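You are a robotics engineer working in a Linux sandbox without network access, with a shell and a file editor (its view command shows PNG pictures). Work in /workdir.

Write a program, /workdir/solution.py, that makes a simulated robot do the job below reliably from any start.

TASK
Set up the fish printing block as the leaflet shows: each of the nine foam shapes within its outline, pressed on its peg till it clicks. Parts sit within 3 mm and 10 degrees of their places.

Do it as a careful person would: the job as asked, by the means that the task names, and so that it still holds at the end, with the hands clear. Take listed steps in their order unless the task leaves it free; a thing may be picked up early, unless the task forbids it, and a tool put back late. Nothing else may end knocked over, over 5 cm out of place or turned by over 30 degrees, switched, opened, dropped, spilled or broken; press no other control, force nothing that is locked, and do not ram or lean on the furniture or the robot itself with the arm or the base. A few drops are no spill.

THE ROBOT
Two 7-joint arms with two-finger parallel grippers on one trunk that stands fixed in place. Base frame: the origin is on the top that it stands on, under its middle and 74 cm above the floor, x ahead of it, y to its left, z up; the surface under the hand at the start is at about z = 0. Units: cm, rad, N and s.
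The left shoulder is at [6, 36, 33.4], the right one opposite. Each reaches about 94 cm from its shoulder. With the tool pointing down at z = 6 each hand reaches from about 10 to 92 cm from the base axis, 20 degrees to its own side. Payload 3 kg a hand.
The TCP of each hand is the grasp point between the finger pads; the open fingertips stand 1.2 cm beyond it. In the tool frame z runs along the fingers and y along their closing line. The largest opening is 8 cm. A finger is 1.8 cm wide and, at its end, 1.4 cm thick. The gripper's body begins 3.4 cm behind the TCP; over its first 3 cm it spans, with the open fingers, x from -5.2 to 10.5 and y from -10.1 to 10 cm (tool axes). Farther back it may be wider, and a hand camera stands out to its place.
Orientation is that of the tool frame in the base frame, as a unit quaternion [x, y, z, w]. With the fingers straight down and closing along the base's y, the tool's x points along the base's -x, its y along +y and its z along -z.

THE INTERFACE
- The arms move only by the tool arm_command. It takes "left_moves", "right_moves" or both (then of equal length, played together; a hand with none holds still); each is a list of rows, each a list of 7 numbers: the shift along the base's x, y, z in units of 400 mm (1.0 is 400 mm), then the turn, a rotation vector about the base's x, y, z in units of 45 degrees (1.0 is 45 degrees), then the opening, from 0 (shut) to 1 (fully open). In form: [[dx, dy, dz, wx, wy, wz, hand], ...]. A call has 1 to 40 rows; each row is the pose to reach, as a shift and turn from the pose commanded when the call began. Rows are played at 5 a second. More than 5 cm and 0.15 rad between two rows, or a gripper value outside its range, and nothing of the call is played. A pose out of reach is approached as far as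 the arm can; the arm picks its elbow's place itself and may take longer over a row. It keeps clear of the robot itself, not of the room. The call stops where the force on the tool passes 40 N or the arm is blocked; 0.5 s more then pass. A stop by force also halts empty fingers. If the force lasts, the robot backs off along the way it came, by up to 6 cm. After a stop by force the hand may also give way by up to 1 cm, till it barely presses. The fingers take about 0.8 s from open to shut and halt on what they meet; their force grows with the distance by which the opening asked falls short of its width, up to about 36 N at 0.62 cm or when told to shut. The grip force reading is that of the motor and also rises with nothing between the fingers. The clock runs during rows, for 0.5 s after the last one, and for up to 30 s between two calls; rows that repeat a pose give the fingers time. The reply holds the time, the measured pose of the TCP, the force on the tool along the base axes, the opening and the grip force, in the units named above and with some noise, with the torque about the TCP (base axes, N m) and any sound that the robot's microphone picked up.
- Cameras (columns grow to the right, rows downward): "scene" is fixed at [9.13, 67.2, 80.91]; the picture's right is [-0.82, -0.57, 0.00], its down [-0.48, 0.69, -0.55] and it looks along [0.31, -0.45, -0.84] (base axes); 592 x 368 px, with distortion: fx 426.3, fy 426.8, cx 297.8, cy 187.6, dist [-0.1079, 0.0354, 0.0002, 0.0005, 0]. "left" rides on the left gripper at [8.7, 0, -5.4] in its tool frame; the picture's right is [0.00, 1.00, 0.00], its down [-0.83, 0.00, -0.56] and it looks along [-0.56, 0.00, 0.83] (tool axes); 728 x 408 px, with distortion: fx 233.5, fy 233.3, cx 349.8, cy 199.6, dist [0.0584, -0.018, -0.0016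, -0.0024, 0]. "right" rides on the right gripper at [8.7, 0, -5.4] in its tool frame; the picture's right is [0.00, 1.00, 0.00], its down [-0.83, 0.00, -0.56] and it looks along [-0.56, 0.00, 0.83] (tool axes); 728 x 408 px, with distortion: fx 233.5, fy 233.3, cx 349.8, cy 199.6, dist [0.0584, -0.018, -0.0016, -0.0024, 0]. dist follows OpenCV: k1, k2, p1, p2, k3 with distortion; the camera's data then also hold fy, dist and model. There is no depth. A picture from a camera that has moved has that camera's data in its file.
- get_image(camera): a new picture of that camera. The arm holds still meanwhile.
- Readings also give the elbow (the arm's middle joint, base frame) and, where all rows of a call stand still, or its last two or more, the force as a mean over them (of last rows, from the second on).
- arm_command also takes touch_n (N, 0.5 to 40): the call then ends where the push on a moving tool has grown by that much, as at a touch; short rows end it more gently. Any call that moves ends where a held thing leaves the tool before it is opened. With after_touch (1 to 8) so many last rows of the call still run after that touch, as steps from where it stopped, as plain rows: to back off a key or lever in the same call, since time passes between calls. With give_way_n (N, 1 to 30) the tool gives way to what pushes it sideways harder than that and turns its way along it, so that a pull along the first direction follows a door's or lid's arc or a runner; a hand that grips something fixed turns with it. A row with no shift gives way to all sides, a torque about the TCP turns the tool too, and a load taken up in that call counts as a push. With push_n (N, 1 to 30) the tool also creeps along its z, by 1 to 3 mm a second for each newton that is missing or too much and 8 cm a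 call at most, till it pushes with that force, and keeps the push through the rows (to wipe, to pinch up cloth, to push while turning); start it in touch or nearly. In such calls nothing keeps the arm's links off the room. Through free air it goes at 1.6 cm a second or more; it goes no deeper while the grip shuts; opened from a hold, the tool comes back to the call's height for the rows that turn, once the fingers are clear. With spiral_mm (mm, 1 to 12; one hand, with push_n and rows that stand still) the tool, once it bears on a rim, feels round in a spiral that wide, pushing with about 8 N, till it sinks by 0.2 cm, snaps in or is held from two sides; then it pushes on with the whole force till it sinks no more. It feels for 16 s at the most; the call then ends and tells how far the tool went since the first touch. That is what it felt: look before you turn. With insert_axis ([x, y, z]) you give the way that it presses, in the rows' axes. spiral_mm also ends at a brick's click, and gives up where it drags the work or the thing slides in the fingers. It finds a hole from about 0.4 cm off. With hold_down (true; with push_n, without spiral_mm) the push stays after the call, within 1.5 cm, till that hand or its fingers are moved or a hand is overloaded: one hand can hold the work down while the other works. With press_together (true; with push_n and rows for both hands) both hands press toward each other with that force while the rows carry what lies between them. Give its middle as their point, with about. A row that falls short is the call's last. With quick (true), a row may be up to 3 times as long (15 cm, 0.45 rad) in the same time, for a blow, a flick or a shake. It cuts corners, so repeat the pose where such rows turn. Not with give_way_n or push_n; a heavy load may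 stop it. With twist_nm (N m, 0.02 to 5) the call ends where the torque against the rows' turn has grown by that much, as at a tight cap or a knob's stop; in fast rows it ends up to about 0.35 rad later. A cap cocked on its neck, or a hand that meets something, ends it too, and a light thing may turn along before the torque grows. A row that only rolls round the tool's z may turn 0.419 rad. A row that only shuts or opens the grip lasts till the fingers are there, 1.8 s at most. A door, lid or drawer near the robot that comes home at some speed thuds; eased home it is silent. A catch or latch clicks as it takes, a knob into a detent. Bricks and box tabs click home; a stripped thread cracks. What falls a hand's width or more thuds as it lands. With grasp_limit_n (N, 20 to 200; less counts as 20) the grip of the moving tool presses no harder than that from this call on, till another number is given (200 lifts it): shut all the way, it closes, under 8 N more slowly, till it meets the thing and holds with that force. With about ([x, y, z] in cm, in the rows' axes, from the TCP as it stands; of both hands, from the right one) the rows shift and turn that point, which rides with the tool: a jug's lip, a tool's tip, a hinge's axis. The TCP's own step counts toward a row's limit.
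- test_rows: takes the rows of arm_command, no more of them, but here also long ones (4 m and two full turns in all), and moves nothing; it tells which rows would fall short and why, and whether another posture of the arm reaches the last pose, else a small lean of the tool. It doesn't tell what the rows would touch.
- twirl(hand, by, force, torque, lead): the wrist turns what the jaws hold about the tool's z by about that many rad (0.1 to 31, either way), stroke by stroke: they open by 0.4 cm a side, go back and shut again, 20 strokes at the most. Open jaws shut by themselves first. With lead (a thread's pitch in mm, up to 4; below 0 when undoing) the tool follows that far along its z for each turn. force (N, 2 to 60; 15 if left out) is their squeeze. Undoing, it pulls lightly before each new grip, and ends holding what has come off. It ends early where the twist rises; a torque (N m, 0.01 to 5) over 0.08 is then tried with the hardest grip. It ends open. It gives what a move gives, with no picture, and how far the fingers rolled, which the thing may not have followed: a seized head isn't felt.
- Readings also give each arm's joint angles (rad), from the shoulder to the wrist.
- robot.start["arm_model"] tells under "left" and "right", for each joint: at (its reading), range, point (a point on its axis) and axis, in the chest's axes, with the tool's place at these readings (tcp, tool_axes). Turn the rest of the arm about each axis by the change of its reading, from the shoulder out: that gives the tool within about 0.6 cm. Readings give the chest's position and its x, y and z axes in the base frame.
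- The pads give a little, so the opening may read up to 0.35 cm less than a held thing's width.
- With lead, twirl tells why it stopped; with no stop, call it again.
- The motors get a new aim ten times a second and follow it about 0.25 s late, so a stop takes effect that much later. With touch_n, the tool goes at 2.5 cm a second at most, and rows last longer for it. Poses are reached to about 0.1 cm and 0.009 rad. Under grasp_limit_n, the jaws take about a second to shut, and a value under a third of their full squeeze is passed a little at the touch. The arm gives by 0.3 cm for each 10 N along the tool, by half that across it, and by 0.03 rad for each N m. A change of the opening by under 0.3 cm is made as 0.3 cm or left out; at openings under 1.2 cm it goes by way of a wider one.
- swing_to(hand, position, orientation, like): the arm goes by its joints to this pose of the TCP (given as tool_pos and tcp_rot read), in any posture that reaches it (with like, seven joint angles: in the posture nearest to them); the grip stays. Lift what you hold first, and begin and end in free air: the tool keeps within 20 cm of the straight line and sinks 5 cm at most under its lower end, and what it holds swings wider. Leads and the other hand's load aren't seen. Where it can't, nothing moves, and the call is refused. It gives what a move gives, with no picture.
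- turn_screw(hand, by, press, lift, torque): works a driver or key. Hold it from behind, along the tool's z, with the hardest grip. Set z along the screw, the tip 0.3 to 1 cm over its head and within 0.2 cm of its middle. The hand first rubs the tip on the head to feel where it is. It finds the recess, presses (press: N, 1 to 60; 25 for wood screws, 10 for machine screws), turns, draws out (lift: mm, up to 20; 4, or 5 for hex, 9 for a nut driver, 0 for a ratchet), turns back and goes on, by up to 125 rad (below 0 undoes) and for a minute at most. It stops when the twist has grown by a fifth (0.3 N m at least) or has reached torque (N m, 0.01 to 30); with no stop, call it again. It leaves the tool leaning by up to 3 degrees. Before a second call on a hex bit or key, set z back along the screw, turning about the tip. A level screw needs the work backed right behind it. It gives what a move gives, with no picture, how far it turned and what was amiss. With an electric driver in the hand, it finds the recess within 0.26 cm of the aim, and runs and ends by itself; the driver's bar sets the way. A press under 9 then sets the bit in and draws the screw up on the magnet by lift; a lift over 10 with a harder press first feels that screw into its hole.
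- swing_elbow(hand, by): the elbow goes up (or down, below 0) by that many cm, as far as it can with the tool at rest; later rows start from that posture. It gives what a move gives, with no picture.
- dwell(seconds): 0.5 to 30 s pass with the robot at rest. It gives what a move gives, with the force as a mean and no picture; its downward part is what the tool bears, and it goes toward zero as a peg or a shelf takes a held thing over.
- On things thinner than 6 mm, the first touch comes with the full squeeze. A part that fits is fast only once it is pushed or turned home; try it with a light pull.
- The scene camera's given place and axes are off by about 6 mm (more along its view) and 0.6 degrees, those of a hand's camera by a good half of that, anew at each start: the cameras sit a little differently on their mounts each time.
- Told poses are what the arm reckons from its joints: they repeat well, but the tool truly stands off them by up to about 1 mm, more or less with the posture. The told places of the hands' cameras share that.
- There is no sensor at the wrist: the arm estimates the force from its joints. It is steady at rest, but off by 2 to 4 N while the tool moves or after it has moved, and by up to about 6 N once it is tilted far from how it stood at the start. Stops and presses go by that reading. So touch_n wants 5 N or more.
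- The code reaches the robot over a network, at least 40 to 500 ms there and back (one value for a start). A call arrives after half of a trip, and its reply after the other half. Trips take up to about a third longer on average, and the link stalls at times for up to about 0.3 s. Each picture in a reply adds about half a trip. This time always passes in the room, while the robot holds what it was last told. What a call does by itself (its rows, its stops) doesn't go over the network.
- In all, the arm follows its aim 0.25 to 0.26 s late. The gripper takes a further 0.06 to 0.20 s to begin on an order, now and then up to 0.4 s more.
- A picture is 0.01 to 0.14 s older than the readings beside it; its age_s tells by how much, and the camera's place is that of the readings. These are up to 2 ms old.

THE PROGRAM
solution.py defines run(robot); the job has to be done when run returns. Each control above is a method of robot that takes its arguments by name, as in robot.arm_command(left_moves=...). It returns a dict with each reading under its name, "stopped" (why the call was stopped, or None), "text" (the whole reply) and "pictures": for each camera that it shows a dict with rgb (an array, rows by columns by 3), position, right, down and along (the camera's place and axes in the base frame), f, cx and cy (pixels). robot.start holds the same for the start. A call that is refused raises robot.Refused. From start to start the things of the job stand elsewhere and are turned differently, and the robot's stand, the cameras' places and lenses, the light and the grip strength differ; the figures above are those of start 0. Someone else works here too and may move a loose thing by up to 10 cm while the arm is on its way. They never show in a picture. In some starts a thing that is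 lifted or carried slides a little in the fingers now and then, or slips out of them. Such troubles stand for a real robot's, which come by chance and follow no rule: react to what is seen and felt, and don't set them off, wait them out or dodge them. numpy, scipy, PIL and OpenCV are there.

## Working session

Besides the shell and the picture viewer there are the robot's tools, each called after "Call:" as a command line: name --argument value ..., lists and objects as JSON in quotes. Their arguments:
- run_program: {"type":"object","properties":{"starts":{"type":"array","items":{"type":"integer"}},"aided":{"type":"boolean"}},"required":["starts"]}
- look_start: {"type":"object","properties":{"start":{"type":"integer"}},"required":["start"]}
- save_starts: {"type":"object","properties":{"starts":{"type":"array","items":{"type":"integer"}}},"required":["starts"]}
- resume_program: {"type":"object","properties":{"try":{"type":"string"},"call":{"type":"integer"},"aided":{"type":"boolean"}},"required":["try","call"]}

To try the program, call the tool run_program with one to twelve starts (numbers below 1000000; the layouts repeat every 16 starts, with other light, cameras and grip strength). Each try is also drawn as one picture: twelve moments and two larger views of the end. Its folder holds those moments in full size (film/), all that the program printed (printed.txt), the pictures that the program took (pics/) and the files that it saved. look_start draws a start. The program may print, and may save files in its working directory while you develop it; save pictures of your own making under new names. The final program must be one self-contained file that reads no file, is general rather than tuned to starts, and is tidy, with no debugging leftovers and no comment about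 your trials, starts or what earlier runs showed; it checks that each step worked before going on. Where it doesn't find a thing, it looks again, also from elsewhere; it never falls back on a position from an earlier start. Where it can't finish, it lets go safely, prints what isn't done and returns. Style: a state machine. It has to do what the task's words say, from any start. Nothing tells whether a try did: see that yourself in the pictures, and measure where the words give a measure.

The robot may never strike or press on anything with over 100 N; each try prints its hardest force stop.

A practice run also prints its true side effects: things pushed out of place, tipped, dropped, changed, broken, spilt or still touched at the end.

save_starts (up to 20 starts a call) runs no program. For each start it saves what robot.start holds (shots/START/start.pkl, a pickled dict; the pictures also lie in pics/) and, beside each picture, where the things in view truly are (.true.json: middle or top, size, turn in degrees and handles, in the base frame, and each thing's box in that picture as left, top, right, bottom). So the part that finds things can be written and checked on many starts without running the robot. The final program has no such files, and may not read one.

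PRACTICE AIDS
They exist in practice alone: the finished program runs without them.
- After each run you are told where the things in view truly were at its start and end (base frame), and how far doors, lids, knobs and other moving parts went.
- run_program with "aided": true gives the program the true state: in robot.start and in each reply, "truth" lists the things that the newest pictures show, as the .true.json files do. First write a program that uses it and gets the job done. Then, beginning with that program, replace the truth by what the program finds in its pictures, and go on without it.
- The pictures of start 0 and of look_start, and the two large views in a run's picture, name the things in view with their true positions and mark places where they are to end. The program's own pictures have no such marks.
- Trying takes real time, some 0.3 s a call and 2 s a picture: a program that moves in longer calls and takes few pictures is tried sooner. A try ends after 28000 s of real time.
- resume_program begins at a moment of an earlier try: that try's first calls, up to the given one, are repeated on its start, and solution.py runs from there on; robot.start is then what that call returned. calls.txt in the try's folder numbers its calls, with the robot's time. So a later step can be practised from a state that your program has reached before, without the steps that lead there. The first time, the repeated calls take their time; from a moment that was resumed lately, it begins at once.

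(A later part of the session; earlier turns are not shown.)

```bash
cd /workdir; ls -la . dev runs; wc -l dev/*.py; cat dev/p1_model.py
```

```text
.:
total 32
drwxr-xr-x  7 agent agent 4096 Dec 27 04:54 .
drwxr-xr-x 22 root  root  4096 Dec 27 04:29 ..
drwxr-xr-x  3 agent agent 4096 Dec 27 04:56 dev
drwxr-xr-x  2 agent agent 4096 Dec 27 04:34 pics
drwxr-xr-x 10 agent agent 4096 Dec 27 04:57 runs
drwxr-xr-x 18 agent agent 4096 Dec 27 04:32 shots
-rw-r--r--  1 agent agent 3041 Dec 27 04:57 solution.py
drwxr-xr-x  3 agent agent 4096 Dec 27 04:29 start0

dev:
total 148
drwxr-xr-x 3 agent agent  4096 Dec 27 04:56 .
drwxr-xr-x 7 agent agent  4096 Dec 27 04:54 ..
drwxr-xr-x 2 agent agent  4096 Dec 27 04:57 __pycache__
-rw-r--r-- 1 agent agent  1754 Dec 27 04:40 ba.pkl
-rw-r--r-- 1 agent agent  4538 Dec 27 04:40 ba.py
-rw-r--r-- 1 agent agent    43 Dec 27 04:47 build.sh
-rw-r--r-- 1 agent agent  1376 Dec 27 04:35 cam0.py
-rw-r--r-- 1 agent agent  1620 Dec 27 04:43 col.py
-rw-r--r-- 1 agent agent  2305 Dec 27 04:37 ex.py
-rw-r--r-- 1 agent agent  1653 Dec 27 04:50 exlib.py
-rw-r--r-- 1 agent agent  1091 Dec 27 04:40 he.py
-rw-r--r-- 1 agent agent 33258 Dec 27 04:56 main.py
-rw-r--r-- 1 agent agent  7207 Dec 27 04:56 p1_model.py
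-rw-r--r-- 1 agent agent 16823 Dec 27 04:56 p2_vision.py
-rw-r--r-- 1 agent agent  9228 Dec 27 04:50 p3_arm.py
-rw-r--r-- 1 agent agent  1111 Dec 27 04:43 peg.py
-rw-r--r-- 1 agent agent  1325 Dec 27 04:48 rec.py
-rw-r--r-- 1 agent agent   953 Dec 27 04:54 show.py
-rw-r--r-- 1 agent agent  2465 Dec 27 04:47 t1.py
-rw-r--r-- 1 agent agent   679 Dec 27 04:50 t2.py
-rw-r--r-- 1 agent agent  1384 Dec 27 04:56 t3.py

runs:
total 40
drwxr-xr-x 10 agent agent 4096 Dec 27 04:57 .
drwxr-xr-x  7 agent agent 4096 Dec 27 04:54 ..
drwxr-xr-x  3 agent agent 4096 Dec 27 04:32 002_start3
drwxr-xr-x  4 agent agent 4096 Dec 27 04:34 003_start3
drwxr-xr-x  4 agent agent 4096 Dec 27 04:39 004_start2
drwxr-xr-x  4 agent agent 4096 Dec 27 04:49 005_start2
drwxr-xr-x  4 agent agent 4096 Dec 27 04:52 006_start2
drwxr-xr-x  4 agent agent 4096 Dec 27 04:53 007_start2
drwxr-xr-x  4 agent agent 4096 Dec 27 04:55 008_start2
drwxr-xr-x  4 agent agent 4096 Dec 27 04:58 009_start2
   81 dev/ba.py
   23 dev/cam0.py
   25 dev/col.py
   42 dev/ex.py
   30 dev/exlib.py
   22 dev/he.py
  706 dev/main.py
  193 dev/p1_model.py
  324 dev/p2_vision.py
  189 dev/p3_arm.py
   20 dev/peg.py
   23 dev/rec.py
   17 dev/show.py
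   30 dev/t1.py
   10 dev/t2.py
   22 dev/t3.py
 1757 total
"""Sets up the fish printing block: nine foam shapes, each pressed on its peg in the leaflet's order.

Units are cm, rad and N. A pose is a 4 x 4 matrix. The frame of a shape has its origin under the
middle of its socket and the axes that the block has once the shape is in place.
"""
from dataclasses import dataclass, field

import cv2
import numpy as np
from scipy.ndimage import gaussian_filter1d
from scipy.spatial.transform import Rotation

# ---------------------------------------------------------------------------------------------
# Geometry
# ---------------------------------------------------------------------------------------------


def flat_pose(x=0.0, y=0.0, z=0.0, yaw=0.0):
    c, s = np.cos(yaw), np.sin(yaw)
    return np.array([[c, -s, 0, x], [s, c, 0, y], [0, 0, 1, z], [0, 0, 0, 1.0]])


def twist_pose(twist):
    """The pose of a shift (first three numbers) and a rotation vector (last three)."""
    pose = np.eye(4)
    pose[:3, :3] = cv2.Rodrigues(np.array(twist[3:], float))[0]
    pose[:3, 3] = twist[:3]
    return pose


def turn_of(matrix):
    return Rotation.from_matrix(matrix[:3, :3]).as_rotvec()


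def inverse(pose):
    result = np.eye(4)
    result[:3, :3] = pose[:3, :3].T
    result[:3, 3] = -pose[:3, :3].T @ pose[:3, 3]
    return result


def carry(pose, points):
    return np.asarray(points, float) @ pose[:3, :3].T + pose[:3, 3]


def raised(pose, height):
    return flat_pose(z=height) @ pose


def yaw_of(pose):
    return np.arctan2(pose[1, 0], pose[0, 0])


def tilt_of(pose):
    return np.arccos(np.clip(pose[2, 2], -1, 1))


def wrap(angle, period=2 * np.pi):
    return (angle + period / 2) % period - period / 2


def at_height(points, z):
    points = np.asarray(points, float)
    return np.concatenate([points, np.full(points.shape[:-1] + (1,), z)], axis=-1)


def unit(vectors):
    return vectors / np.maximum(np.linalg.norm(vectors, axis=-1, keepdims=True), 1e-9)


def rectangle(x0, x1, y0, y1):
    return np.array([(x0, y0), (x1, y0), (x1, y1), (x0, y1)], float)


def circle(x, y, radius, corners=24):
    angles = np.arange(corners) * 2 * np.pi / corners
    return np.c_[x + radius * np.cos(angles), y + radius * np.sin(angles)]


def outward_normals(polygon):
    along = unit(np.roll(polygon, -1, axis=0) - polygon)
    return np.c_[along[:, 1], -along[:, 0]]


def grown(polygon, margin):
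    after = outward_normals(polygon)
    before = np.roll(after, 1, axis=0)
    return polygon + margin * (before + after) / (1 + (before * after).sum(1))[:, None]


def polygon_distance(polygon, points):
    """How far points lie outside a convex, anticlockwise polygon (below 0: inside)."""
    normals = outward_normals(polygon)
    return (points[..., :2] @ normals.T - (normals * polygon).sum(1)).max(-1)


def edge_samples(polygon, spacing, inset):
    """Points along a polygon, kept off its corners, with the outward normal at each."""
    points, normals = [], []
    ends = np.roll(polygon, -1, axis=0)
    for start, end, normal in zip(polygon, ends, outward_normals(polygon)):
        length = np.linalg.norm(end - start)
        free = min(inset / length, 0.25)
        count = max(1, int(round(length * (1 - 2 * free) / spacing)))
        share = free + (1 - 2 * free) * (np.arange(count) + 0.5) / count
        points.append(start + share[:, None] * (end - start))
        normals.append(np.tile(normal, (count, 1)))
    return np.vstack(points), np.vstack(normals)


def solve(residuals, start, spread, noise, rounds=4):
    """Robust Gauss-Newton. Each unknown has a prior about 0 with the given spread (0: fixed)."""
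    x = np.array(start, float)
    spread = np.asarray(spread, float)
    free = np.flatnonzero(spread > 0)
    for _ in range(rounds):
        r = residuals(x)
        jacobian = np.array([(residuals(x + 1e-4 * np.eye(len(x))[i]) - r) / 1e-4 for i in free]).T
        scale = max(noise, 1.5 * np.median(np.abs(r)))
        weights = 1 / (1 + (r / (2 * scale)) ** 2) / scale ** 2
        prior = 1 / spread[free] ** 2
        normal = jacobian.T @ (weights[:, None] * jacobian) + np.diag(prior)
        x[free] -= np.linalg.solve(normal, jacobian.T @ (weights * r) + prior * x[free])
    return x


# ---------------------------------------------------------------------------------------------
# The printing set
# ---------------------------------------------------------------------------------------------

BOARD = rectangle(-13.5, 13.5, -8.5, 8.5)
BOARD_HEIGHT = 2.6
PEG_WIDTH, PEG_HEIGHT = 0.9, 0.8
THICKNESS = 1.7
SEAM_HEIGHT, TOP_INSET = 1.2, 0.06
LEAFLET_WIDTH, LEAFLET_DEPTH, LEAFLET_HEIGHT, LEAFLET_LEAN = 42.0, 19.3, 26.5, 0.3


@dataclass(eq=False)
class Shape:
    """A foam shape. Its tint is (log R/G, log B/G) against the table's."""
    name: str
    outline: np.ndarray
    period: float
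    tint: tuple
    grips: list

    def __post_init__(self):
        self.corners = np.vstack([at_height(self.outline, 0.0), at_height(self.outline, SEAM_HEIGHT),
                                  at_height(grown(self.outline, -TOP_INSET), THICKNESS)])
        self.radius = np.linalg.norm(self.outline, axis=1).max()


@dataclass(eq=False)
class Place:
    """An outline on the block, with its peg."""
    shape: Shape
    peg: tuple

    def __post_init__(self):
        self.pose = flat_pose(*self.peg)
        self.outline = self.shape.outline + self.peg


def body_slice(x0, x1, peg):
    """A slice of the fish's body, whose back and belly are parabolas."""
    x = np.linspace(x0, x1, 4)
    half = 2.8 * (1 - (x / 9) ** 2)
    return np.vstack([np.c_[x, -half], np.c_[x, half][::-1]]) - (peg, 0)


def parallelogram(length, height, shear):
    return np.array([(-length - shear, -height), (length - shear, -height),
                     (length + shear, height), (-length + shear, height)]) / 2


# A grip is (direction of the closing line in degrees, shift of the fingers across that line).
FULL, HALF = 2 * np.pi, np.pi
HEAD = Shape("head", body_slice(-8.4, -4.9, -6.2), FULL, (0.61, -0.60), [(0, 0.0), (90, -0.9)])
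TAIL = Shape("tail", np.array([(-2.1, -1.2), (2.1, -2.7), (2.1, 2.7), (-2.1, 1.2)]), FULL, (0.22, 1.0),
             [(0, 0.0), (90, -1.7)])
YELLOW = Shape("yellow stripe", body_slice(-4.4, -1.7, -3.05), FULL, (-0.06, -1.24), [(90, 0.6), (0, 0.0)])
RED = Shape("red stripe", body_slice(-1.2, 1.2, 0.0), HALF, (1.0, 0.17), [(90, 0.0), (0, 0.0)])
GREEN = Shape("green stripe", body_slice(1.7, 5.6, 3.65), FULL, (-0.98, -0.46), [(90, -0.6), (0, 0.0)])
SMALL_FIN = Shape("small fin", parallelogram(2.8, 2.4, -1.2), HALF, (0.28, 0.43), [(26.6, -0.45), (90, 0.0)])
LARGE_FIN = Shape("large fin", parallelogram(4.6, 2.6, 1.4), HALF, (-1.17, 0.22), [(-28.3, 0.65), (90, 0.0)])
BUBBLE = Shape("bubble", circle(0, 0, 1.3), 0.0, (-0.72, 0.84), [(angle, 0.0) for angle in range(0, 180, 30)])
SHAPES = [HEAD, TAIL, YELLOW, RED, GREEN, SMALL_FIN, LARGE_FIN, BUBBLE]

# In the order of the leaflet's steps.
PLACES = [Place(HEAD, (-6.2, 0.0)), Place(TAIL, (8.2, 0.0)), Place(YELLOW, (-3.05, 0.0)), Place(RED, (0.0, 0.0)),
          Place(GREEN, (3.65, 0.0)), Place(SMALL_FIN, (0.4, -4.6)), Place(LARGE_FIN, (0.4, 4.7)),
          Place(BUBBLE, (-11.0, 3.1)), Place(BUBBLE, (-7.8, 5.8))]
```

```bash
cd /workdir; cat dev/p2_vision.py
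```

```text
# ---------------------------------------------------------------------------------------------
# Seeing
# ---------------------------------------------------------------------------------------------

PLAIN_TINTS = [(0.0, 0.0), (0.0, -0.15), (0.08, -0.3), (-0.24, 0.22), (-0.33, 0.33), (0.0, 0.15), (0.12, -0.08)]
WORK_AREA = (0.0, 80.0, -70.0, 70.0)


class View:
    """A picture with its camera. The mount corrects the camera's told pose."""

    def __init__(self, picture, mount=np.eye(4), table_tint=None):
        self.rgb = np.asarray(picture["rgb"], np.float32)
        left, _, right = np.linalg.svd(np.array([picture["right"], picture["down"], picture["along"]]).T)
        self.told = np.eye(4)
        self.told[:3, :3], self.told[:3, 3] = left @ right, picture["position"]
        self.pose = self.told @ mount
        self.focal = np.array([picture["f"], picture.get("fy", picture["f"])])
        self.centre = np.array([picture["cx"], picture["cy"]])
        self.distortion = np.array(picture.get("dist", np.zeros(5)), float)
        self.size = np.array(self.rgb.shape[1::-1])
        self.grey = np.log(self.rgb[..., :2].mean(2) + 5)
        smooth = np.log(cv2.GaussianBlur(self.rgb, (0, 0), 0.7) + 3)
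        self.tint = smooth[..., [0, 2]] - smooth[..., [1]]
        self.table_tint = self.measure_table_tint() if table_tint is None else table_tint
        self.tint -= np.float32(self.table_tint)
        tints = np.float32([shape.tint for shape in SHAPES] + PLAIN_TINTS)
        self.labels = (self.tint @ tints.T - (tints ** 2).sum(1) / 2).argmax(2)

    @property
    def eye(self):
        return self.pose[:3, 3]

    def project(self, points, pose=None):
        local = carry(inverse(self.pose if pose is None else pose), points)
        depth = np.maximum(local[..., 2], 0.2)
        x, y = local[..., 0] / depth, local[..., 1] / depth
        k1, k2, p1, p2, k3 = self.distortion
        r2 = np.minimum(x * x + y * y, 3.6)
        gain = 1 + r2 * (k1 + r2 * (k2 + r2 * k3))
        return np.stack([x * gain + 2 * p1 * x * y + p2 * (r2 + 2 * x * x),
                         y * gain + 2 * p2 * x * y + p1 * (r2 + 2 * y * y)], -1) * self.focal + self.centre

    def on_plane(self, pixel, z):
        matrix = np.array([[self.focal[0], 0, self.centre[0]], [0, self.focal[1], self.centre[1]], [0, 0, 1]])
        x, y = cv2.undistortPoints(np.array([[pixel]], float), matrix, self.distortion).ravel()
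        ray = self.pose[:3, :3] @ (x, y, 1)
        return self.eye + ray * (z - self.eye[2]) / min(ray[2], -1e-3)

    def shows(self, pixels, border=3):
        return ((pixels >= border) & (pixels <= self.size - 1 - border)).all(-1)

    def scale_at(self, point):
        """Pixels for each cm at that point."""
        return self.focal[0] / max(carry(inverse(self.pose), point)[2], 1.0)

    @staticmethod
    def sample(image, pixels, method=cv2.INTER_LINEAR):
        grid = np.float32(pixels).reshape(len(pixels), -1, 2)
        values = cv2.remap(image, grid, None, method, borderMode=cv2.BORDER_REPLICATE)
        return values.reshape(pixels.shape[:-1] + image.shape[2:])

    def plan_of(self, image, z, cell):
        """The image redrawn over the work area at height z (rows along y, columns along x)."""
        x0, x1, y0, y1 = WORK_AREA
        grid = np.stack(np.meshgrid(np.arange(x0, x1, cell), np.arange(y0, y1, cell)), -1)
        pixels = self.project(at_height(grid, z))
        return self.sample(image, pixels), self.shows(pixels)

    def measure_table_tint(self):
        tint, shown = self.plan_of(self.tint, 0.0, 1.0)
        tint = tint[shown]
        warmth = tint[:, 0] - tint[:, 1]
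        return np.median(tint[warmth > 0.6 * np.percentile(warmth, 75)], axis=0)

    def profiles(self, image, pixels, normals, offsets):
        """The image along each normal, as a mean over three lines side by side."""
        sideways = normals[:, ::-1] * (1, -1)
        line = pixels[:, None] + offsets[None, :, None] * normals[:, None]
        return sum(self.sample(image, line + step * sideways[:, None], cv2.INTER_CUBIC) for step in (-1, 0, 1)) / 3

    def project_edges(self, points, tangents, outward):
        """Pixels of points on edges, with the edges' outward normals in the picture."""
        pixels = self.project(points)
        along = unit(self.project(points + 0.02 * tangents) - pixels)
        normals = along[:, ::-1] * (1, -1)
        signs = np.sign(((self.project(points + 0.02 * outward) - pixels) * normals).sum(1))
        return pixels, normals * np.where(signs == 0, 1, signs)[:, None]


PROFILE_STEP = 0.25


def strongest(response, offsets, reach):
    """Offset and height of each row's peak within reach; the height is 0 where it has none."""
    inside = np.abs(offsets) <= reach + PROFILE_STEP
    response, offsets = response[:, inside], offsets[inside]
    best = response.argmax(1)
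    index = np.clip(best, 1, len(offsets) - 2)
    before, peak, after = (response[np.arange(len(best)), index + k] for k in (-1, 0, 1))
    shift = np.clip(0.5 * (before - after) / np.minimum(before - 2 * peak + after, -1e-9), -1, 1)
    return offsets[index] + PROFILE_STEP * shift, np.where(best == index, peak, 0.0)


def profile_offsets(reach):
    return np.arange(-reach - 3.5, reach + 3.51, PROFILE_STEP)


def best_template(view, image, z, inner, outer, yaws, cell=0.4):
    """The flat pose at which the image is highest at the inner points against the outer ones."""
    plan, shown = view.plan_of(image, z, cell)
    plan = np.where(shown, plan, 0).astype(np.float32)
    half = int(np.abs(np.vstack([inner, outer])).max() * 1.42 / cell) + 2
    best = (-np.inf, None)
    for yaw in yaws:
        kernel = np.zeros((2 * half + 1, 2 * half + 1), np.float32)
        for points, sign in ((inner, 1.0), (outer, -1.0)):
            cells = np.round(points @ flat_pose(yaw=yaw)[:2, :2].T / cell).astype(int) + half
            np.add.at(kernel, (cells[:, 1], cells[:, 0]), sign / len(points))
        _, score, _, (column, row) = cv2.minMaxLoc(cv2.filter2D(plan, -1, kernel, borderType=cv2.BORDER_CONSTANT))
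        if score > best[0]:
            best = (score, flat_pose(WORK_AREA[0] + column * cell, WORK_AREA[2] + row * cell, z, yaw))
    return best


def find_block(view):
    """The block's rough pose, but for a half turn: a rectangle more yellow than the table."""
    balanced = view.rgb * np.float32(np.exp([0.24 - view.table_tint[0], 0, -0.22 - view.table_tint[1]]))
    yellow = cv2.GaussianBlur(balanced[..., :2].mean(2) - balanced[..., 2], (0, 0), 1.0)
    plan, shown = view.plan_of(yellow, 0.0, 1.0)
    wood = np.clip(np.log(np.maximum(yellow, 1) / max(np.median(plan[shown]), 1)), -0.4, 0.9)
    wood[view.labels < len(SHAPES)] = 0
    points, normals = edge_samples(BOARD, 0.4, 1.0)
    inner, outer = (np.vstack([points + normals * depth * side for depth in (0.6, 1.0, 1.5)]) for side in (-1, 1))
    score, pose = best_template(view, wood, BOARD_HEIGHT, inner, outer, np.radians(np.arange(0, 180, 2.5)))
    return pose if score > 0.3 else None


def find_leaflet(view):
    """The pose of the leaflet's front edge (x points into it), and how plainly it shows."""
    white = np.clip((view.tint[..., 1] - view.tint[..., 0]) / 0.4, 0, 1)
    white[view.labels < len(SHAPES)] = 0
    half = LEAFLET_WIDTH / 2
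    along = np.arange(-half + 0.3, half, 0.4)
    inner = np.array([(x, y) for x in (0.8, 1.3, 1.8) for y in along])
    outer = np.array([(-x, y) for x in (0.5, 1.0, 1.5) for y in along]
                     + [(x, side * (half + y)) for x in (0.4, 0.8, 1.2) for y in (1.0, 1.4, 1.8, 2.2) for side in (-1, 1)])
    return best_template(view, white, 0.0, inner, outer, np.radians(np.arange(-40, 41, 2.0)))


class BlockMarks:
    """What can be seen of the block: the outlines that are still free, and its rim."""

    def __init__(self, covered=()):
        lines = [edge_samples(place.outline, 0.25, 0.0) for place in PLACES if place not in covered]
        rim = edge_samples(BOARD - 0.07 * np.sign(BOARD), 1.0, 0.6)
        self.points = at_height(np.vstack([points for points, _ in lines] + [rim[0]]), 0.0)
        self.outward = at_height(np.vstack([normals for _, normals in lines] + [rim[1]]), 0.0)
        self.on_rim = np.arange(len(self.points)) >= len(self.points) - len(rim[0])
        self.weights = np.where(self.on_rim, 0.4, 1.0)

    def search(self, view, pose, reach, yaw_reach):
        """The pose within reach at which the outlines lie on the darkest lines, with its score."""
        dark = np.clip(cv2.morphologyEx(view.grey, cv2.MORPH_BLACKHAT, np.ones((5, 5))), 0, 0.12)
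        dark[view.labels < len(SHAPES)] = 0
        dark = cv2.GaussianBlur(dark, (0, 0), 1.2) - cv2.GaussianBlur(dark, (0, 0), 5.0)
        steps = np.linspace(-reach, reach, 2 * int(np.ceil(reach / 0.12)) + 1)
        shifts = at_height(np.stack(np.meshgrid(steps, steps), -1).reshape(-1, 2), 0.0)
        points = self.points[~self.on_rim][::2]
        best = (-np.inf, pose)
        for yaw in np.linspace(-yaw_reach, yaw_reach, 2 * int(np.ceil(yaw_reach / 0.02)) + 1):
            turned = pose @ flat_pose(yaw=yaw)
            scores = view.sample(dark, view.project(carry(turned, points) + shifts[:, None])).mean(1)
            if scores.max() > best[0]:
                best = (scores.max(), flat_pose(*shifts[scores.argmax()]) @ turned)
        return best

    def match(self, view, pose, reach):
        """Which marks are in plain sight, which were found, and where, with their normals."""
        outward = self.outward @ pose[:3, :3].T
        pixels, normals = view.project_edges(carry(pose, self.points), np.cross(pose[:3, 2], outward), outward)
        offsets = profile_offsets(reach)
        grey = view.profiles(view.grey, pixels, normals, offsets)
        width = 1.0 / PROFILE_STEP
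        ridge = gaussian_filter1d(grey, width, axis=1, order=2, mode="nearest") * width ** 2
        step = -gaussian_filter1d(grey, width, axis=1, order=1, mode="nearest") * width
        shift, strength = strongest(np.where(self.on_rim[:, None], step * 0.3, ridge), offsets, reach)
        sides = pixels[:, None] + np.array([-3.0, 3.0])[:, None] * normals[:, None]
        woody = np.linalg.norm(view.sample(view.tint, sides) - (0.01, -0.12), axis=-1) < 0.24
        clear = woody.all(1) & view.shows(pixels, 6)
        return clear, clear & (strength > 0.012), pixels + shift[:, None] * normals, normals

    def misfit(self, view, pose, match, camera=None):
        _, found, pixels, normals = match
        off = view.project(carry(pose, self.points[found]), camera) - pixels[found]
        return (off * normals[found]).sum(1) * self.weights[found]

    def track(self, view, pose, spread, reaches=(3.0, 2.0, 1.5)):
        """The block's pose fitted to one picture, or None if its marks do not fit."""
        twist = np.zeros(6)
        for reach in reaches:
            match = self.match(view, pose @ twist_pose(twist), reach)
            if match[1].sum() < 20:
                return None
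            twist = solve(lambda x: self.misfit(view, pose @ twist_pose(x), match), twist, spread, 0.25)
        fitted = pose @ twist_pose(twist)
        close = (np.abs(self.misfit(view, fitted, match)) < 0.5).sum()
        return fitted if close >= max(20, 0.6 * match[0].sum()) else None


def calibrate(views, poses, marks):
    """The camera's mount and the block's pose that fit several pictures, with the misfit in pixels."""
    matches = [marks.match(view, pose, 1.5) for view, pose in zip(views, poses)]
    start = flat_pose(*poses[0][:3, 3], yaw_of(poses[0]))

    def residuals(x):
        mount, block = twist_pose(x[:6]), start @ twist_pose(x[6:])
        return np.concatenate([marks.misfit(view, block, match, view.told @ mount)
                               for view, match in zip(views, matches)])

    spread = [0.06] * 3 + [0.001] * 3 + [1, 1, 1, 0.0003, 0.0003, 0.1]
    x = solve(residuals, np.zeros(12), spread, 0.4, rounds=8)
    return twist_pose(x[:6]), start @ twist_pose(x[6:]), np.median(np.abs(residuals(x)))


COMPASS = circle(0, 0, 1.0, 36)


@dataclass(eq=False)
class Patch:
    """A patch of a shape's colour, with how far it reaches in each direction of the compass."""
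    area: float
    middle: np.ndarray
    extents: np.ndarray
    whole: bool


def patches_of(view, shape):
    mask = cv2.morphologyEx(np.uint8(view.labels == SHAPES.index(shape)), cv2.MORPH_OPEN, np.ones((3, 3), np.uint8))
    mask = cv2.morphologyEx(mask, cv2.MORPH_CLOSE, np.ones((3, 3), np.uint8))
    patches = []
    for contour in cv2.findContours(mask, cv2.RETR_EXTERNAL, cv2.CHAIN_APPROX_NONE)[0]:
        points = contour[:, 0].astype(float)
        area = cv2.contourArea(contour)
        if area >= 20:
            extents = (points @ COMPASS.T).max(0) + 0.4
            patches.append(Patch(area, points.mean(0), extents, bool(view.shows(points, 1).all())))
    return patches


def silhouette_misfit(view, shape, pose, patch):
    return (view.project(carry(pose, shape.corners)) @ COMPASS.T).max(0) - patch.extents


def silhouette_error(view, shape, pose, patch):
    """By how many cm the shape's silhouette misses the patch."""
    return np.sqrt(np.mean(silhouette_misfit(view, shape, pose, patch) ** 2)) / view.scale_at(pose[:3, 3])


def fit_lying(view, shape, patch, z):
    """The pose of a shape lying flat at height z that fits a patch best."""
    x, y, _ = view.on_plane(patch.middle, z + THICKNESS / 2)
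    starts = []
    for yaw in np.arange(0, max(shape.period, 0.1), np.pi / 18):
        pose = flat_pose(x, y, z, yaw)
        misfit = silhouette_misfit(view, shape, pose, patch)
        starts.append((np.std(misfit - COMPASS @ (2 * COMPASS.T @ misfit / len(COMPASS))), yaw))
    costs = np.array([cost for cost, _ in starts])
    minima = sorted(start for start, before, after in zip(starts, np.roll(costs, 1), np.roll(costs, -1))
                    if start[0] <= min(before, after))
    poses = []
    for _, yaw in minima[:3]:
        start = flat_pose(x, y, z, yaw)
        twist = solve(lambda t: silhouette_misfit(view, shape, start @ twist_pose(t), patch), np.zeros(6),
                      [3, 3, 0, 0, 0, 0.5 * bool(shape.period)], 1.0, rounds=3)
        poses.append(start @ twist_pose(twist))
    return min(poses, key=lambda pose: np.std(silhouette_misfit(view, shape, pose, patch)))


def match_edges(view, shape, pose, reach):
    """Finds the shape's edges: its points on them, their pixels and normals, and the share found."""
    points, outward = edge_samples(shape.outline, 0.2, 0.15)
    eye = carry(inverse(pose), view.eye)
    facing = (unit(eye - at_height(points, THICKNESS / 2)) * at_height(outward, 0.0)).sum(1)
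    side_width = facing * THICKNESS * view.scale_at(pose[:3, 3])
    wide = side_width > 4.0
    top = wide | (facing < -0.1)
    local = np.vstack([at_height((points - TOP_INSET * outward)[top], THICKNESS), at_height(points[wide], 0.0)])
    outward = at_height(np.vstack([outward[top], outward[wide]]), 0.0) @ pose[:3, :3].T
    crease = np.r_[wide[top], np.zeros(wide.sum(), bool)]
    pixels, normals = view.project_edges(carry(pose, local), np.cross(pose[:3, 2], outward), outward)
    offsets = profile_offsets(reach)
    colours = view.profiles(view.rgb, pixels, normals, offsets)
    margin = int(1.5 / PROFILE_STEP)
    inside, outside = colours[:, :2 * margin].mean(1), colours[:, -2 * margin:].mean(1)
    slope = gaussian_filter1d(colours, 0.8 / PROFILE_STEP, axis=1, order=1, mode="nearest") / PROFILE_STEP
    shift, strength = strongest((slope * unit(outside - inside)[:, None]).sum(2), offsets, reach)
    found_pixels = pixels + shift[:, None] * normals
    own = np.float32(view.labels == SHAPES.index(shape))
    within, beyond = (view.sample(own, found_pixels + side * normals) > 0.5 for side in (-2.5, 3.0))
    found = within & (beyond == crease) & (strength > 1.5) & view.shows(pixels)
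    return local[found], found_pixels[found], normals[found], len(local)


def fit_edges(view, shape, prior, spread, start=np.zeros(6)):
    """Refines a pose on the shape's edges. Gives the pose and the share of the edges that fit it."""
    x = np.r_[start, 0.0]
    spread = np.r_[np.multiply(spread, [1, 1, 1, 1, 1, bool(shape.period)]), SWELL]
    for reach in (3.0, 2.0, 1.5):
        local, pixels, normals, count = match_edges(view, shape, prior @ twist_pose(x[:6]), reach)
        if len(local) < 12:
            return prior @ twist_pose(x[:6]), 0.0

        def residuals(t):
            return ((view.project(carry(prior @ twist_pose(t[:6]), local)) - pixels) * normals).sum(1) + t[6]

        x = solve(residuals, x, spread, 0.4, rounds=3)
    global LAST
    LAST = (x, local, pixels, residuals(x))
    return prior @ twist_pose(x[:6]), (np.abs(residuals(x)) < 1.0).sum() / count


SWELL = 0.1
```

```bash
cd /workdir; cat dev/p3_arm.py; cat dev/rec.py dev/exlib.py dev/show.py; cat solution.py
```

```text
# ---------------------------------------------------------------------------------------------
# The arms
# ---------------------------------------------------------------------------------------------

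DOWN = np.diag([-1.0, 1.0, -1.0, 1.0])
CAMERA_IN_TOOL = np.array([8.7, 0.0, -5.4])
CAMERA_TILT = np.radians(34.2)
FULL_OPENING = 8.0
FINGER_WIDTH, FINGER_THICKNESS, FINGER_REACH = 1.8, 1.4, 1.2


def tool_pose(position, yaw=0.0, tilt=0.0):
    """The tool pointing down, with its camera tilted toward the vertical, then turned by yaw."""
    return flat_pose(*position, yaw) @ twist_pose([0, 0, 0, 0, tilt, 0]) @ DOWN


def viewing_pose(target, distance, yaw=0.0, tilt=CAMERA_TILT):
    """The tool pose at which the hand camera looks straight at the target."""
    offset = CAMERA_IN_TOOL + distance * np.array([-np.sin(CAMERA_TILT), 0, np.cos(CAMERA_TILT)])
    return tool_pose(target, yaw, tilt) @ flat_pose(*-offset)


def rotations(axis, angles):
    return Rotation.from_rotvec(np.multiply.outer(angles, axis)).as_matrix()


def turned(matrices, vectors):
    return (matrices @ np.asarray(vectors)[..., None])[..., 0]


def angle_about(axis, start, end):
    """The turn about an axis that brings one vector toward another."""
    return np.arctan2(np.cross(start, end) @ axis, (start * end).sum(-1) - (start @ axis) * (end @ axis))


def angles_about_two(first, second, start, end, branch):
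    """Turns about two crossing axes (the second one acts first) from one vector to another, and if they exist."""
    cosine, across = first @ second, np.cross(first, second)
    a = (end @ first - cosine * (start @ second)) / (1 - cosine ** 2)
    b = (start @ second - cosine * (end @ first)) / (1 - cosine ** 2)
    square = ((start * start).sum(-1) - a * a - b * b - 2 * a * b * cosine) / (across @ across)
    between = (a[:, None] * first + b[:, None] * second
               + (branch * np.sqrt(np.maximum(square, 0)))[:, None] * across)
    return angle_about(first, between, end), angle_about(second, start, between), square > -1e-3


class Chain:
    """An arm's kinematics: three axes meet at the shoulder, the fifth and sixth at the wrist."""

    ROOM = np.array([0.15, 0.15, 0.15, 0.06, 0.15, 0.12, 0.2])
    ROLLS = np.r_[0.0, np.outer(np.r_[0.05, 0.12, np.arange(0.25, 3.1, 0.2)], (1, -1)).ravel()]

    def __init__(self, model, chest):
        self.zero = np.array(model["at"], float)
        self.low, self.high = np.array(model["range"], float).T
        self.points = np.array(model["point"], float) + chest
        self.axes = unit(np.array(model["axis"], float))
        self.tool = flat_pose(*(np.array(model["tcp"]) + chest))
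        self.tool[:3, :3] = Rotation.from_matrix(np.array(model["tool_axes"]).T).as_matrix()
        self.shoulder, self.wrist = self.points[0], self.points[4]

    def forward(self, joints):
        """The tool's pose, and a point and the axis of each joint."""
        pose, points, axes = np.eye(4), np.empty((7, 3)), np.empty((7, 3))
        step = np.eye(4)
        for i, angle in enumerate(joints - self.zero):
            points[i], axes[i] = pose[:3, :3] @ self.points[i] + pose[:3, 3], pose[:3, :3] @ self.axes[i]
            step[:3, :3] = cv2.Rodrigues(self.axes[i] * angle)[0]
            step[:3, 3] = self.points[i] - step[:3, :3] @ self.points[i]
            pose = pose @ step
        return pose @ self.tool, points, axes

    def leeway(self, joints):
        """How near a joint comes to its limit, as a share of the room that it should keep."""
        return (np.minimum(joints - self.low, self.high - joints) / self.ROOM).min(-1)

    def follow(self, joints, target):
        """The posture in which a short straight move to the target ends, or None."""
        joints = np.array(joints, float)
        for _ in range(25):
            pose, points, axes = self.forward(joints)
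            error = np.r_[(target[:3, 3] - pose[:3, 3]) / 30, turn_of(target @ inverse(pose))]
            if np.abs(error).max() < 2e-3:
                return joints if self.leeway(joints) > 0.5 else None
            jacobian = np.hstack([np.cross(axes, pose[:3, 3] - points) / 30, axes]).T
            step = jacobian.T @ np.linalg.solve(jacobian @ jacobian.T + 1e-3 * np.eye(6), error)
            joints += step * min(1.0, 0.15 / np.abs(step).max())
        return None

    def awkwardness(self, joints):
        """0 for an upright arm with room in all joints."""
        tight = np.maximum(2.5 - np.minimum(joints - self.low, self.high - joints) / self.ROOM, 0)
        return 0.8 * joints[..., 2] ** 2 + 0.25 * joints[..., 4] ** 2 + 0.25 * (tight ** 2).sum(-1)

    def postures(self, target):
        """The postures that reach a pose, the least awkward first."""
        axes, shoulder, wrist = self.axes, self.shoulder, self.wrist
        offset, reference = target[:3, 3] - shoulder, self.points[6] - wrist
        swivel = np.arctan2(offset[1], offset[0]) - np.arctan2(reference[1], reference[0])
        plain_roll = (yaw_of(target) - yaw_of(self.tool) - swivel) * np.sign(axes[6, 2])
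        roll = np.tile(plain_roll + self.ROLLS, 4)
        wrist_branch, shoulder_branch = np.repeat([(1, 1), (1, -1), (-1, 1), (-1, -1)], len(self.ROLLS), axis=0).T
        whole = target @ inverse(self.tool)
        unroll = rotations(axes[6], -roll)
        rotation = whole[:3, :3] @ unroll
        span = carry(whole, self.points[6] + turned(unroll, wrist - self.points[6])) - shoulder

        fore, upper = wrist - self.points[3], shoulder - self.points[3]
        cosine = (fore @ fore + upper @ upper - (span * span).sum(1)) / (2 * np.linalg.norm(fore) * np.linalg.norm(upper))
        bend = angle_about(axes[3], fore, upper) - np.arccos(np.clip(cosine, -1, 1))
        seen = turned(rotations(axes[3], -bend), upper) - fore
        fifth, sixth, exists = angles_about_two(axes[4], axes[5], turned(rotation.transpose(0, 2, 1), -span), seen,
                                                wrist_branch)
        rest = rotation @ (rotations(axes[3], bend) @ rotations(axes[4], fifth)
                           @ rotations(axes[5], sixth)).transpose(0, 2, 1)
        first, second, _ = angles_about_two(axes[0], axes[1], np.tile(axes[2], (len(roll), 1)), rest @ axes[2],
                                            shoulder_branch)
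        last = (rotations(axes[0], first) @ rotations(axes[1], second)).transpose(0, 2, 1) @ rest
        third = angle_about(axes[2], axes[1], last @ axes[1])

        middle = (self.low + self.high) / 2
        joints = middle + wrap(self.zero + np.c_[first, second, third, bend, fifth, sixth, roll] - middle)
        joints = joints[exists & (np.abs(cosine) < 0.995) & (self.leeway(joints) >= 1) & (np.abs(joints[:, 2]) < 1.7)]
        return joints[np.argsort(self.awkwardness(joints))]


class Link:
    """The robot with its latest readings."""

    def __init__(self, robot):
        self.robot = robot
        self.readings = dict(robot.start)

    def call(self, control, **arguments):
        reply = getattr(self.robot, control)(**arguments)
        self.readings.update(reply)
        return reply


class Arm:
    def __init__(self, link, side):
        self.link, self.side = link, side
        self.chain = Chain(link.readings["arm_model"][side], np.array(link.readings["chest position"]))
        self.asked_opening = self.opening
        self.mount = np.eye(4)
        self.table_tint = None
        self.block = None

    def reading(self, name):
        return np.array(self.link.readings[f"{self.side}_{name}"], float)

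    @property
    def pose(self):
        pose = flat_pose(*self.reading("tool_pos"))
        pose[:3, :3] = Rotation.from_quat(self.reading("tcp_rot")).as_matrix()
        return pose

    @property
    def joints(self):
        return self.reading("joint angles")

    @property
    def opening(self):
        return float(self.reading("opening"))

    def look(self):
        picture = self.link.robot.get_image(camera=self.side)["pictures"][self.side]
        return View(picture, self.mount, self.table_tint)

    def play(self, twists, **options):
        grip = float(np.clip(self.asked_opening / FULL_OPENING, 0, 1))
        rows = [(twist[:3] / 40).tolist() + (twist[3:] / (np.pi / 4)).tolist() + [grip] for twist in twists]
        return self.link.call("arm_command", **{f"{self.side}_moves": rows}, **options)

    def move(self, target, step=4.0, rest=0, **options):
        """Goes to a pose along a straight line, in rows of the given length."""
        twist = np.r_[target[:3, 3] - self.pose[:3, 3], turn_of(target @ inverse(self.pose))]
        count = max(np.linalg.norm(twist[:3]) / step, np.linalg.norm(twist[3:]) / 0.13, 1)
        count = min(int(np.ceil(count)), 40 - rest)
        return self.play([twist * min(k / count, 1) for k in range(1, count + rest + 1)], **options)

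    def set_opening(self, opening, **options):
        self.asked_opening = opening
        return self.play([np.zeros(6)] * 2, **options)

    def swing(self, target, joints):
        return self.link.call("swing_to", hand=self.side, position=target[:3, 3].tolist(), like=joints.tolist(),
                              orientation=Rotation.from_matrix(target[:3, :3]).as_quat().tolist())
import pickle, numpy as np
class Rec:
    """Wraps the robot, records everything."""
    def __init__(s, robot, verbose=False):
        s.r = robot; s.start = robot.start; s.Refused = robot.Refused; s.log = []; s.verbose = verbose; s.last = robot.start; s.truth = {}; s.note(robot.start); s.n = 0
    def note(s, r):
        for t in r.get('truth', []): s.truth[t['name']] = t
    def __getattr__(s, name):
        def f(**kw):
            try: r = getattr(s.r, name)(**kw)
            except s.Refused as e:
                print('   REFUSED', name, e); raise
            s.note(r); s.n += 1
            s.log.append((name, kw, r))
            if name == 'get_image' and s.verbose: print('   pic', len(s.log) - 1)
            if name not in ('get_image', 'test_rows'):
                h = kw.get('hand') or ('left' if 'left_moves' in kw else 'right')
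                extra = {k: (v[:70] if isinstance(v, str) else v) for k, v in r.items() if k not in s.start and 'allow' not in k and 'mean force' not in k}
                if s.verbose or extra: print('  ', len(s.log) - 1, name[:5], h[0], 't', r['t'], r[h + '_tool_pos'], 'F', r[h + '_ft_force'], 'op', r[h + '_opening'], r[h + '_grip_force'], extra or '')
            return r
        return f
    def save(s):
        pickle.dump((s.start, s.log), open('log.pkl', 'wb'))
from main import *
from rec import Rec
np.set_printoptions(suppress=True,linewidth=170,precision=3)
def sw(a,T):
    q=a.chain.postures(T)[0]; r=a.swing(T,q)
    if abs(a.joints-q).max()>0.1: print('posture differs',q,a.joints)
    return r
def setup(robot,hands=('left','right')):
    link=Link(robot); arms={h:Arm(link,h) for h in ('left','right')}
    for h,a in arms.items():
        a.move(flat_pose(-5,0,8)@a.pose); sw(a,tool_pose([35,50 if h=='left' else -50,30]))
    marks=BlockMarks()
    for h in hands:
        a=arms[h]; sg=1 if h=='left' else -1
        sw(a,viewing_pose([28,18*sg,0],48)); v=a.look(); a.table_tint=v.table_tint; b=find_block(v); views=[];poses=[]
        for dist,yaw,tilt in ((21,0,34),(16,-60,10),(16,60,10),(15,0,0)):
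            sw(a,viewing_pose(b[:3,3],dist,np.radians(yaw),np.radians(tilt))); v=a.look()
            b=max([marks.search(v,b@flat_pose(yaw=y),1.5,0.06) for y in ((0,) if views else (0,np.pi))],key=lambda x:x[0])[1]
            views.append(v); poses.append(marks.track(v,b,[1,1,1,.01,.01,.05]))
        a.mount,a.block,e=calibrate(views,poses,marks); print(h,'mount',a.mount[:3,3],np.degrees(turn_of(a.mount)),'block',a.block[:3,3],np.degrees(yaw_of(a.block)),e)
        sw(a,tool_pose([35,50*sg,30]))
    return link,arms
def tw(T): return np.r_[T[:3,3],np.degrees(turn_of(T))].round(2)
def grip_pose(g,depth,flip):
    return flat_pose(yaw=np.radians(g[0]))@flat_pose(0,g[1],THICKNESS-depth+FINGER_REACH,-np.pi/2+np.pi*flip)@DOWN
def settle(a,T,tol=0.025,n=5):
    for i in range(n):
        if np.linalg.norm((T-a.pose)[:2,3])<tol: break
        a.move(T)
    print('settled',i,(T-a.pose)[:3,3])
import sys,pickle,cv2,numpy as np
# show.py run idx[:cx,cy,half] ...
run=sys.argv[1]
import glob
run=glob.glob(f'/workdir/runs/{run}*')[0]
start,log=pickle.load(open(run+'/log.pkl','rb'))
ims=[]
for a in sys.argv[2:]:
    i,*crop=a.split(':'); p=list(log[int(i)][2]['pictures'].values())[0]; im=p['rgb'][:,:,::-1].copy()
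    if crop:
        cx,cy,h=map(float,crop[0].split(',')); S=240/h
        im=cv2.warpAffine(im,np.array([[S,0,240-S*cx],[0,S,180-S*cy]]),(480,360),flags=cv2.INTER_CUBIC)
    else: im=cv2.copyMakeBorder(cv2.resize(im,(480,269),interpolation=cv2.INTER_AREA),0,91 if any(':' in x for x in sys.argv[2:]) else 0,0,0,0)
    im=cv2.convertScaleAbs(im,alpha=min(2,110/im[:269].mean())); im=cv2.rotate(im,cv2.ROTATE_180); cv2.putText(im,i,(4,16),0,0.6,(0,255,255),2); ims.append(im)
n=min(3,len(ims))
while len(ims)%n: ims.append(ims[0]*0)
cv2.imwrite('/workdir/pics/a.png',np.vstack([np.hstack(ims[k:k+n]) for k in range(0,len(ims),n)]))
import sys; sys.path.insert(0, '/workdir/dev')
from exlib import *
import main
main.SWELL=0.5
def run(robot):
    robot=Rec(robot,True)
    try: ex(robot)
    finally: robot.save()
def ex(robot):
    robot.verbose=False
    link,arms=setup(robot,('left',))
    a=arms['left']; done=[]
    for pl,name,depth,mode in ((PLACES[2],'yellow stripe',1.4,'grip'),(PLACES[3],'red stripe',1.4,'top'),(PLACES[5],'small fin',1.4,'grip')):
        sh=pl.shape; robot.verbose=False; print('=====',name)
        c=np.array(robot.truth[name]['centre']); table=a.block[2,3]-2.6
        P=flat_pose(c[0],c[1],table,np.radians(robot.truth[name]['yaw']))
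        G=min([grip_pose(sh.grips[0],depth,f) for f in (0,1)],key=lambda G:abs(wrap(yaw_of(P@G@DOWN))))
        sw(a,raised(P@G,7)); v=a.look()
        p=min(patches_of(v,sh),key=lambda p:np.linalg.norm(p.middle-v.project(c))); T=fit_lying(v,sh,p,table); T,q=fit_edges(v,sh,T,[1,1,0,0,0,.2])
        if abs(wrap(yaw_of(T)-yaw_of(P)))>1.5: T=T@flat_pose(yaw=np.pi)
        a.asked_opening=7.4; a.move(T@G,step=1.5); a.look()
        a.set_opening(0); a.look(); H=inverse(a.pose)@T; w=a.opening
        a.move(raised(a.pose,7)); v=a.look()
        T2,q=fit_edges(v,sh,a.pose@H,[.3,.3,0,0,0,.1]); print('in hand',tw(inverse(a.pose@H)@T2),q,w)
        goal=min([a.block@pl.pose@flat_pose(yaw=y) for y in np.arange(0,6,sh.period)],key=lambda g:abs(wrap(yaw_of(g@G@DOWN)-0.5)))
        sw(a,raised(goal@inverse(H),6)); v=a.look()
        marks=BlockMarks(done); b=marks.track(v,a.block,[.5,.5,.05,.002,.002,.02]); print('block',tw(inverse(a.block)@b))
        T2,q=fit_edges(v,sh,a.pose@H,[.3,.3,0,0,0,.1]); print('in hand',tw(inverse(a.pose@H)@T2),q); H=inverse(a.pose)@T2
        goal=b@inverse(a.block)@goal
        a.move(raised(goal@inverse(H),2.0)); a.move(raised(goal@inverse(H),1.0)); settle(a,raised(goal@inverse(H),1.0))
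        def push(n,ref):
            for k in range(n):
                r=a.play([np.array([0,0,-0.12,0,0,0])]); print('      gap',ref(),a.reading('ft_force'),r.get('heard',''))
                if abs(a.reading('ft_force')[2])>30 or 'heard' in r: break
        if mode=='grip':
            a.move(raised(goal@inverse(H),0.7))
            push(20,lambda:(inverse(goal)@a.pose@H)[:3,3].round(2)); a.look()
            a.set_opening(w+0.6); a.move(raised(a.pose,7)); v=a.look()
        else:
            a.move(raised(goal@inverse(H),0.6),step=0.2); print('      gap',(inverse(goal)@a.pose@H)[:3,3].round(2),a.reading('ft_force'))
            a.set_opening(w+0.6); a.look(); a.move(raised(a.pose,7)); v=a.look()
            T2,q=fit_edges(v,sh,goal,[0.05,0.05,1,0.05,0.05,.1]); print('released',tw(inverse(goal)@T2),q)
            top=flat_pose(*(goal[:3,3]+[0,0,2.9]-a.pose[:3,3]))@a.pose
            a.asked_opening=0; a.move(raised(top,2)); a.move(raised(top,0.6))
            push(20,lambda:(a.pose-top)[:3,3].round(2)); a.move(raised(top,6)); v=a.look()
        T2,q=fit_edges(v,sh,goal,[0.05,0.05,1,0.05,0.05,.1]); print('placed',tw(inverse(goal)@T2),q)
        done.append(pl)
```

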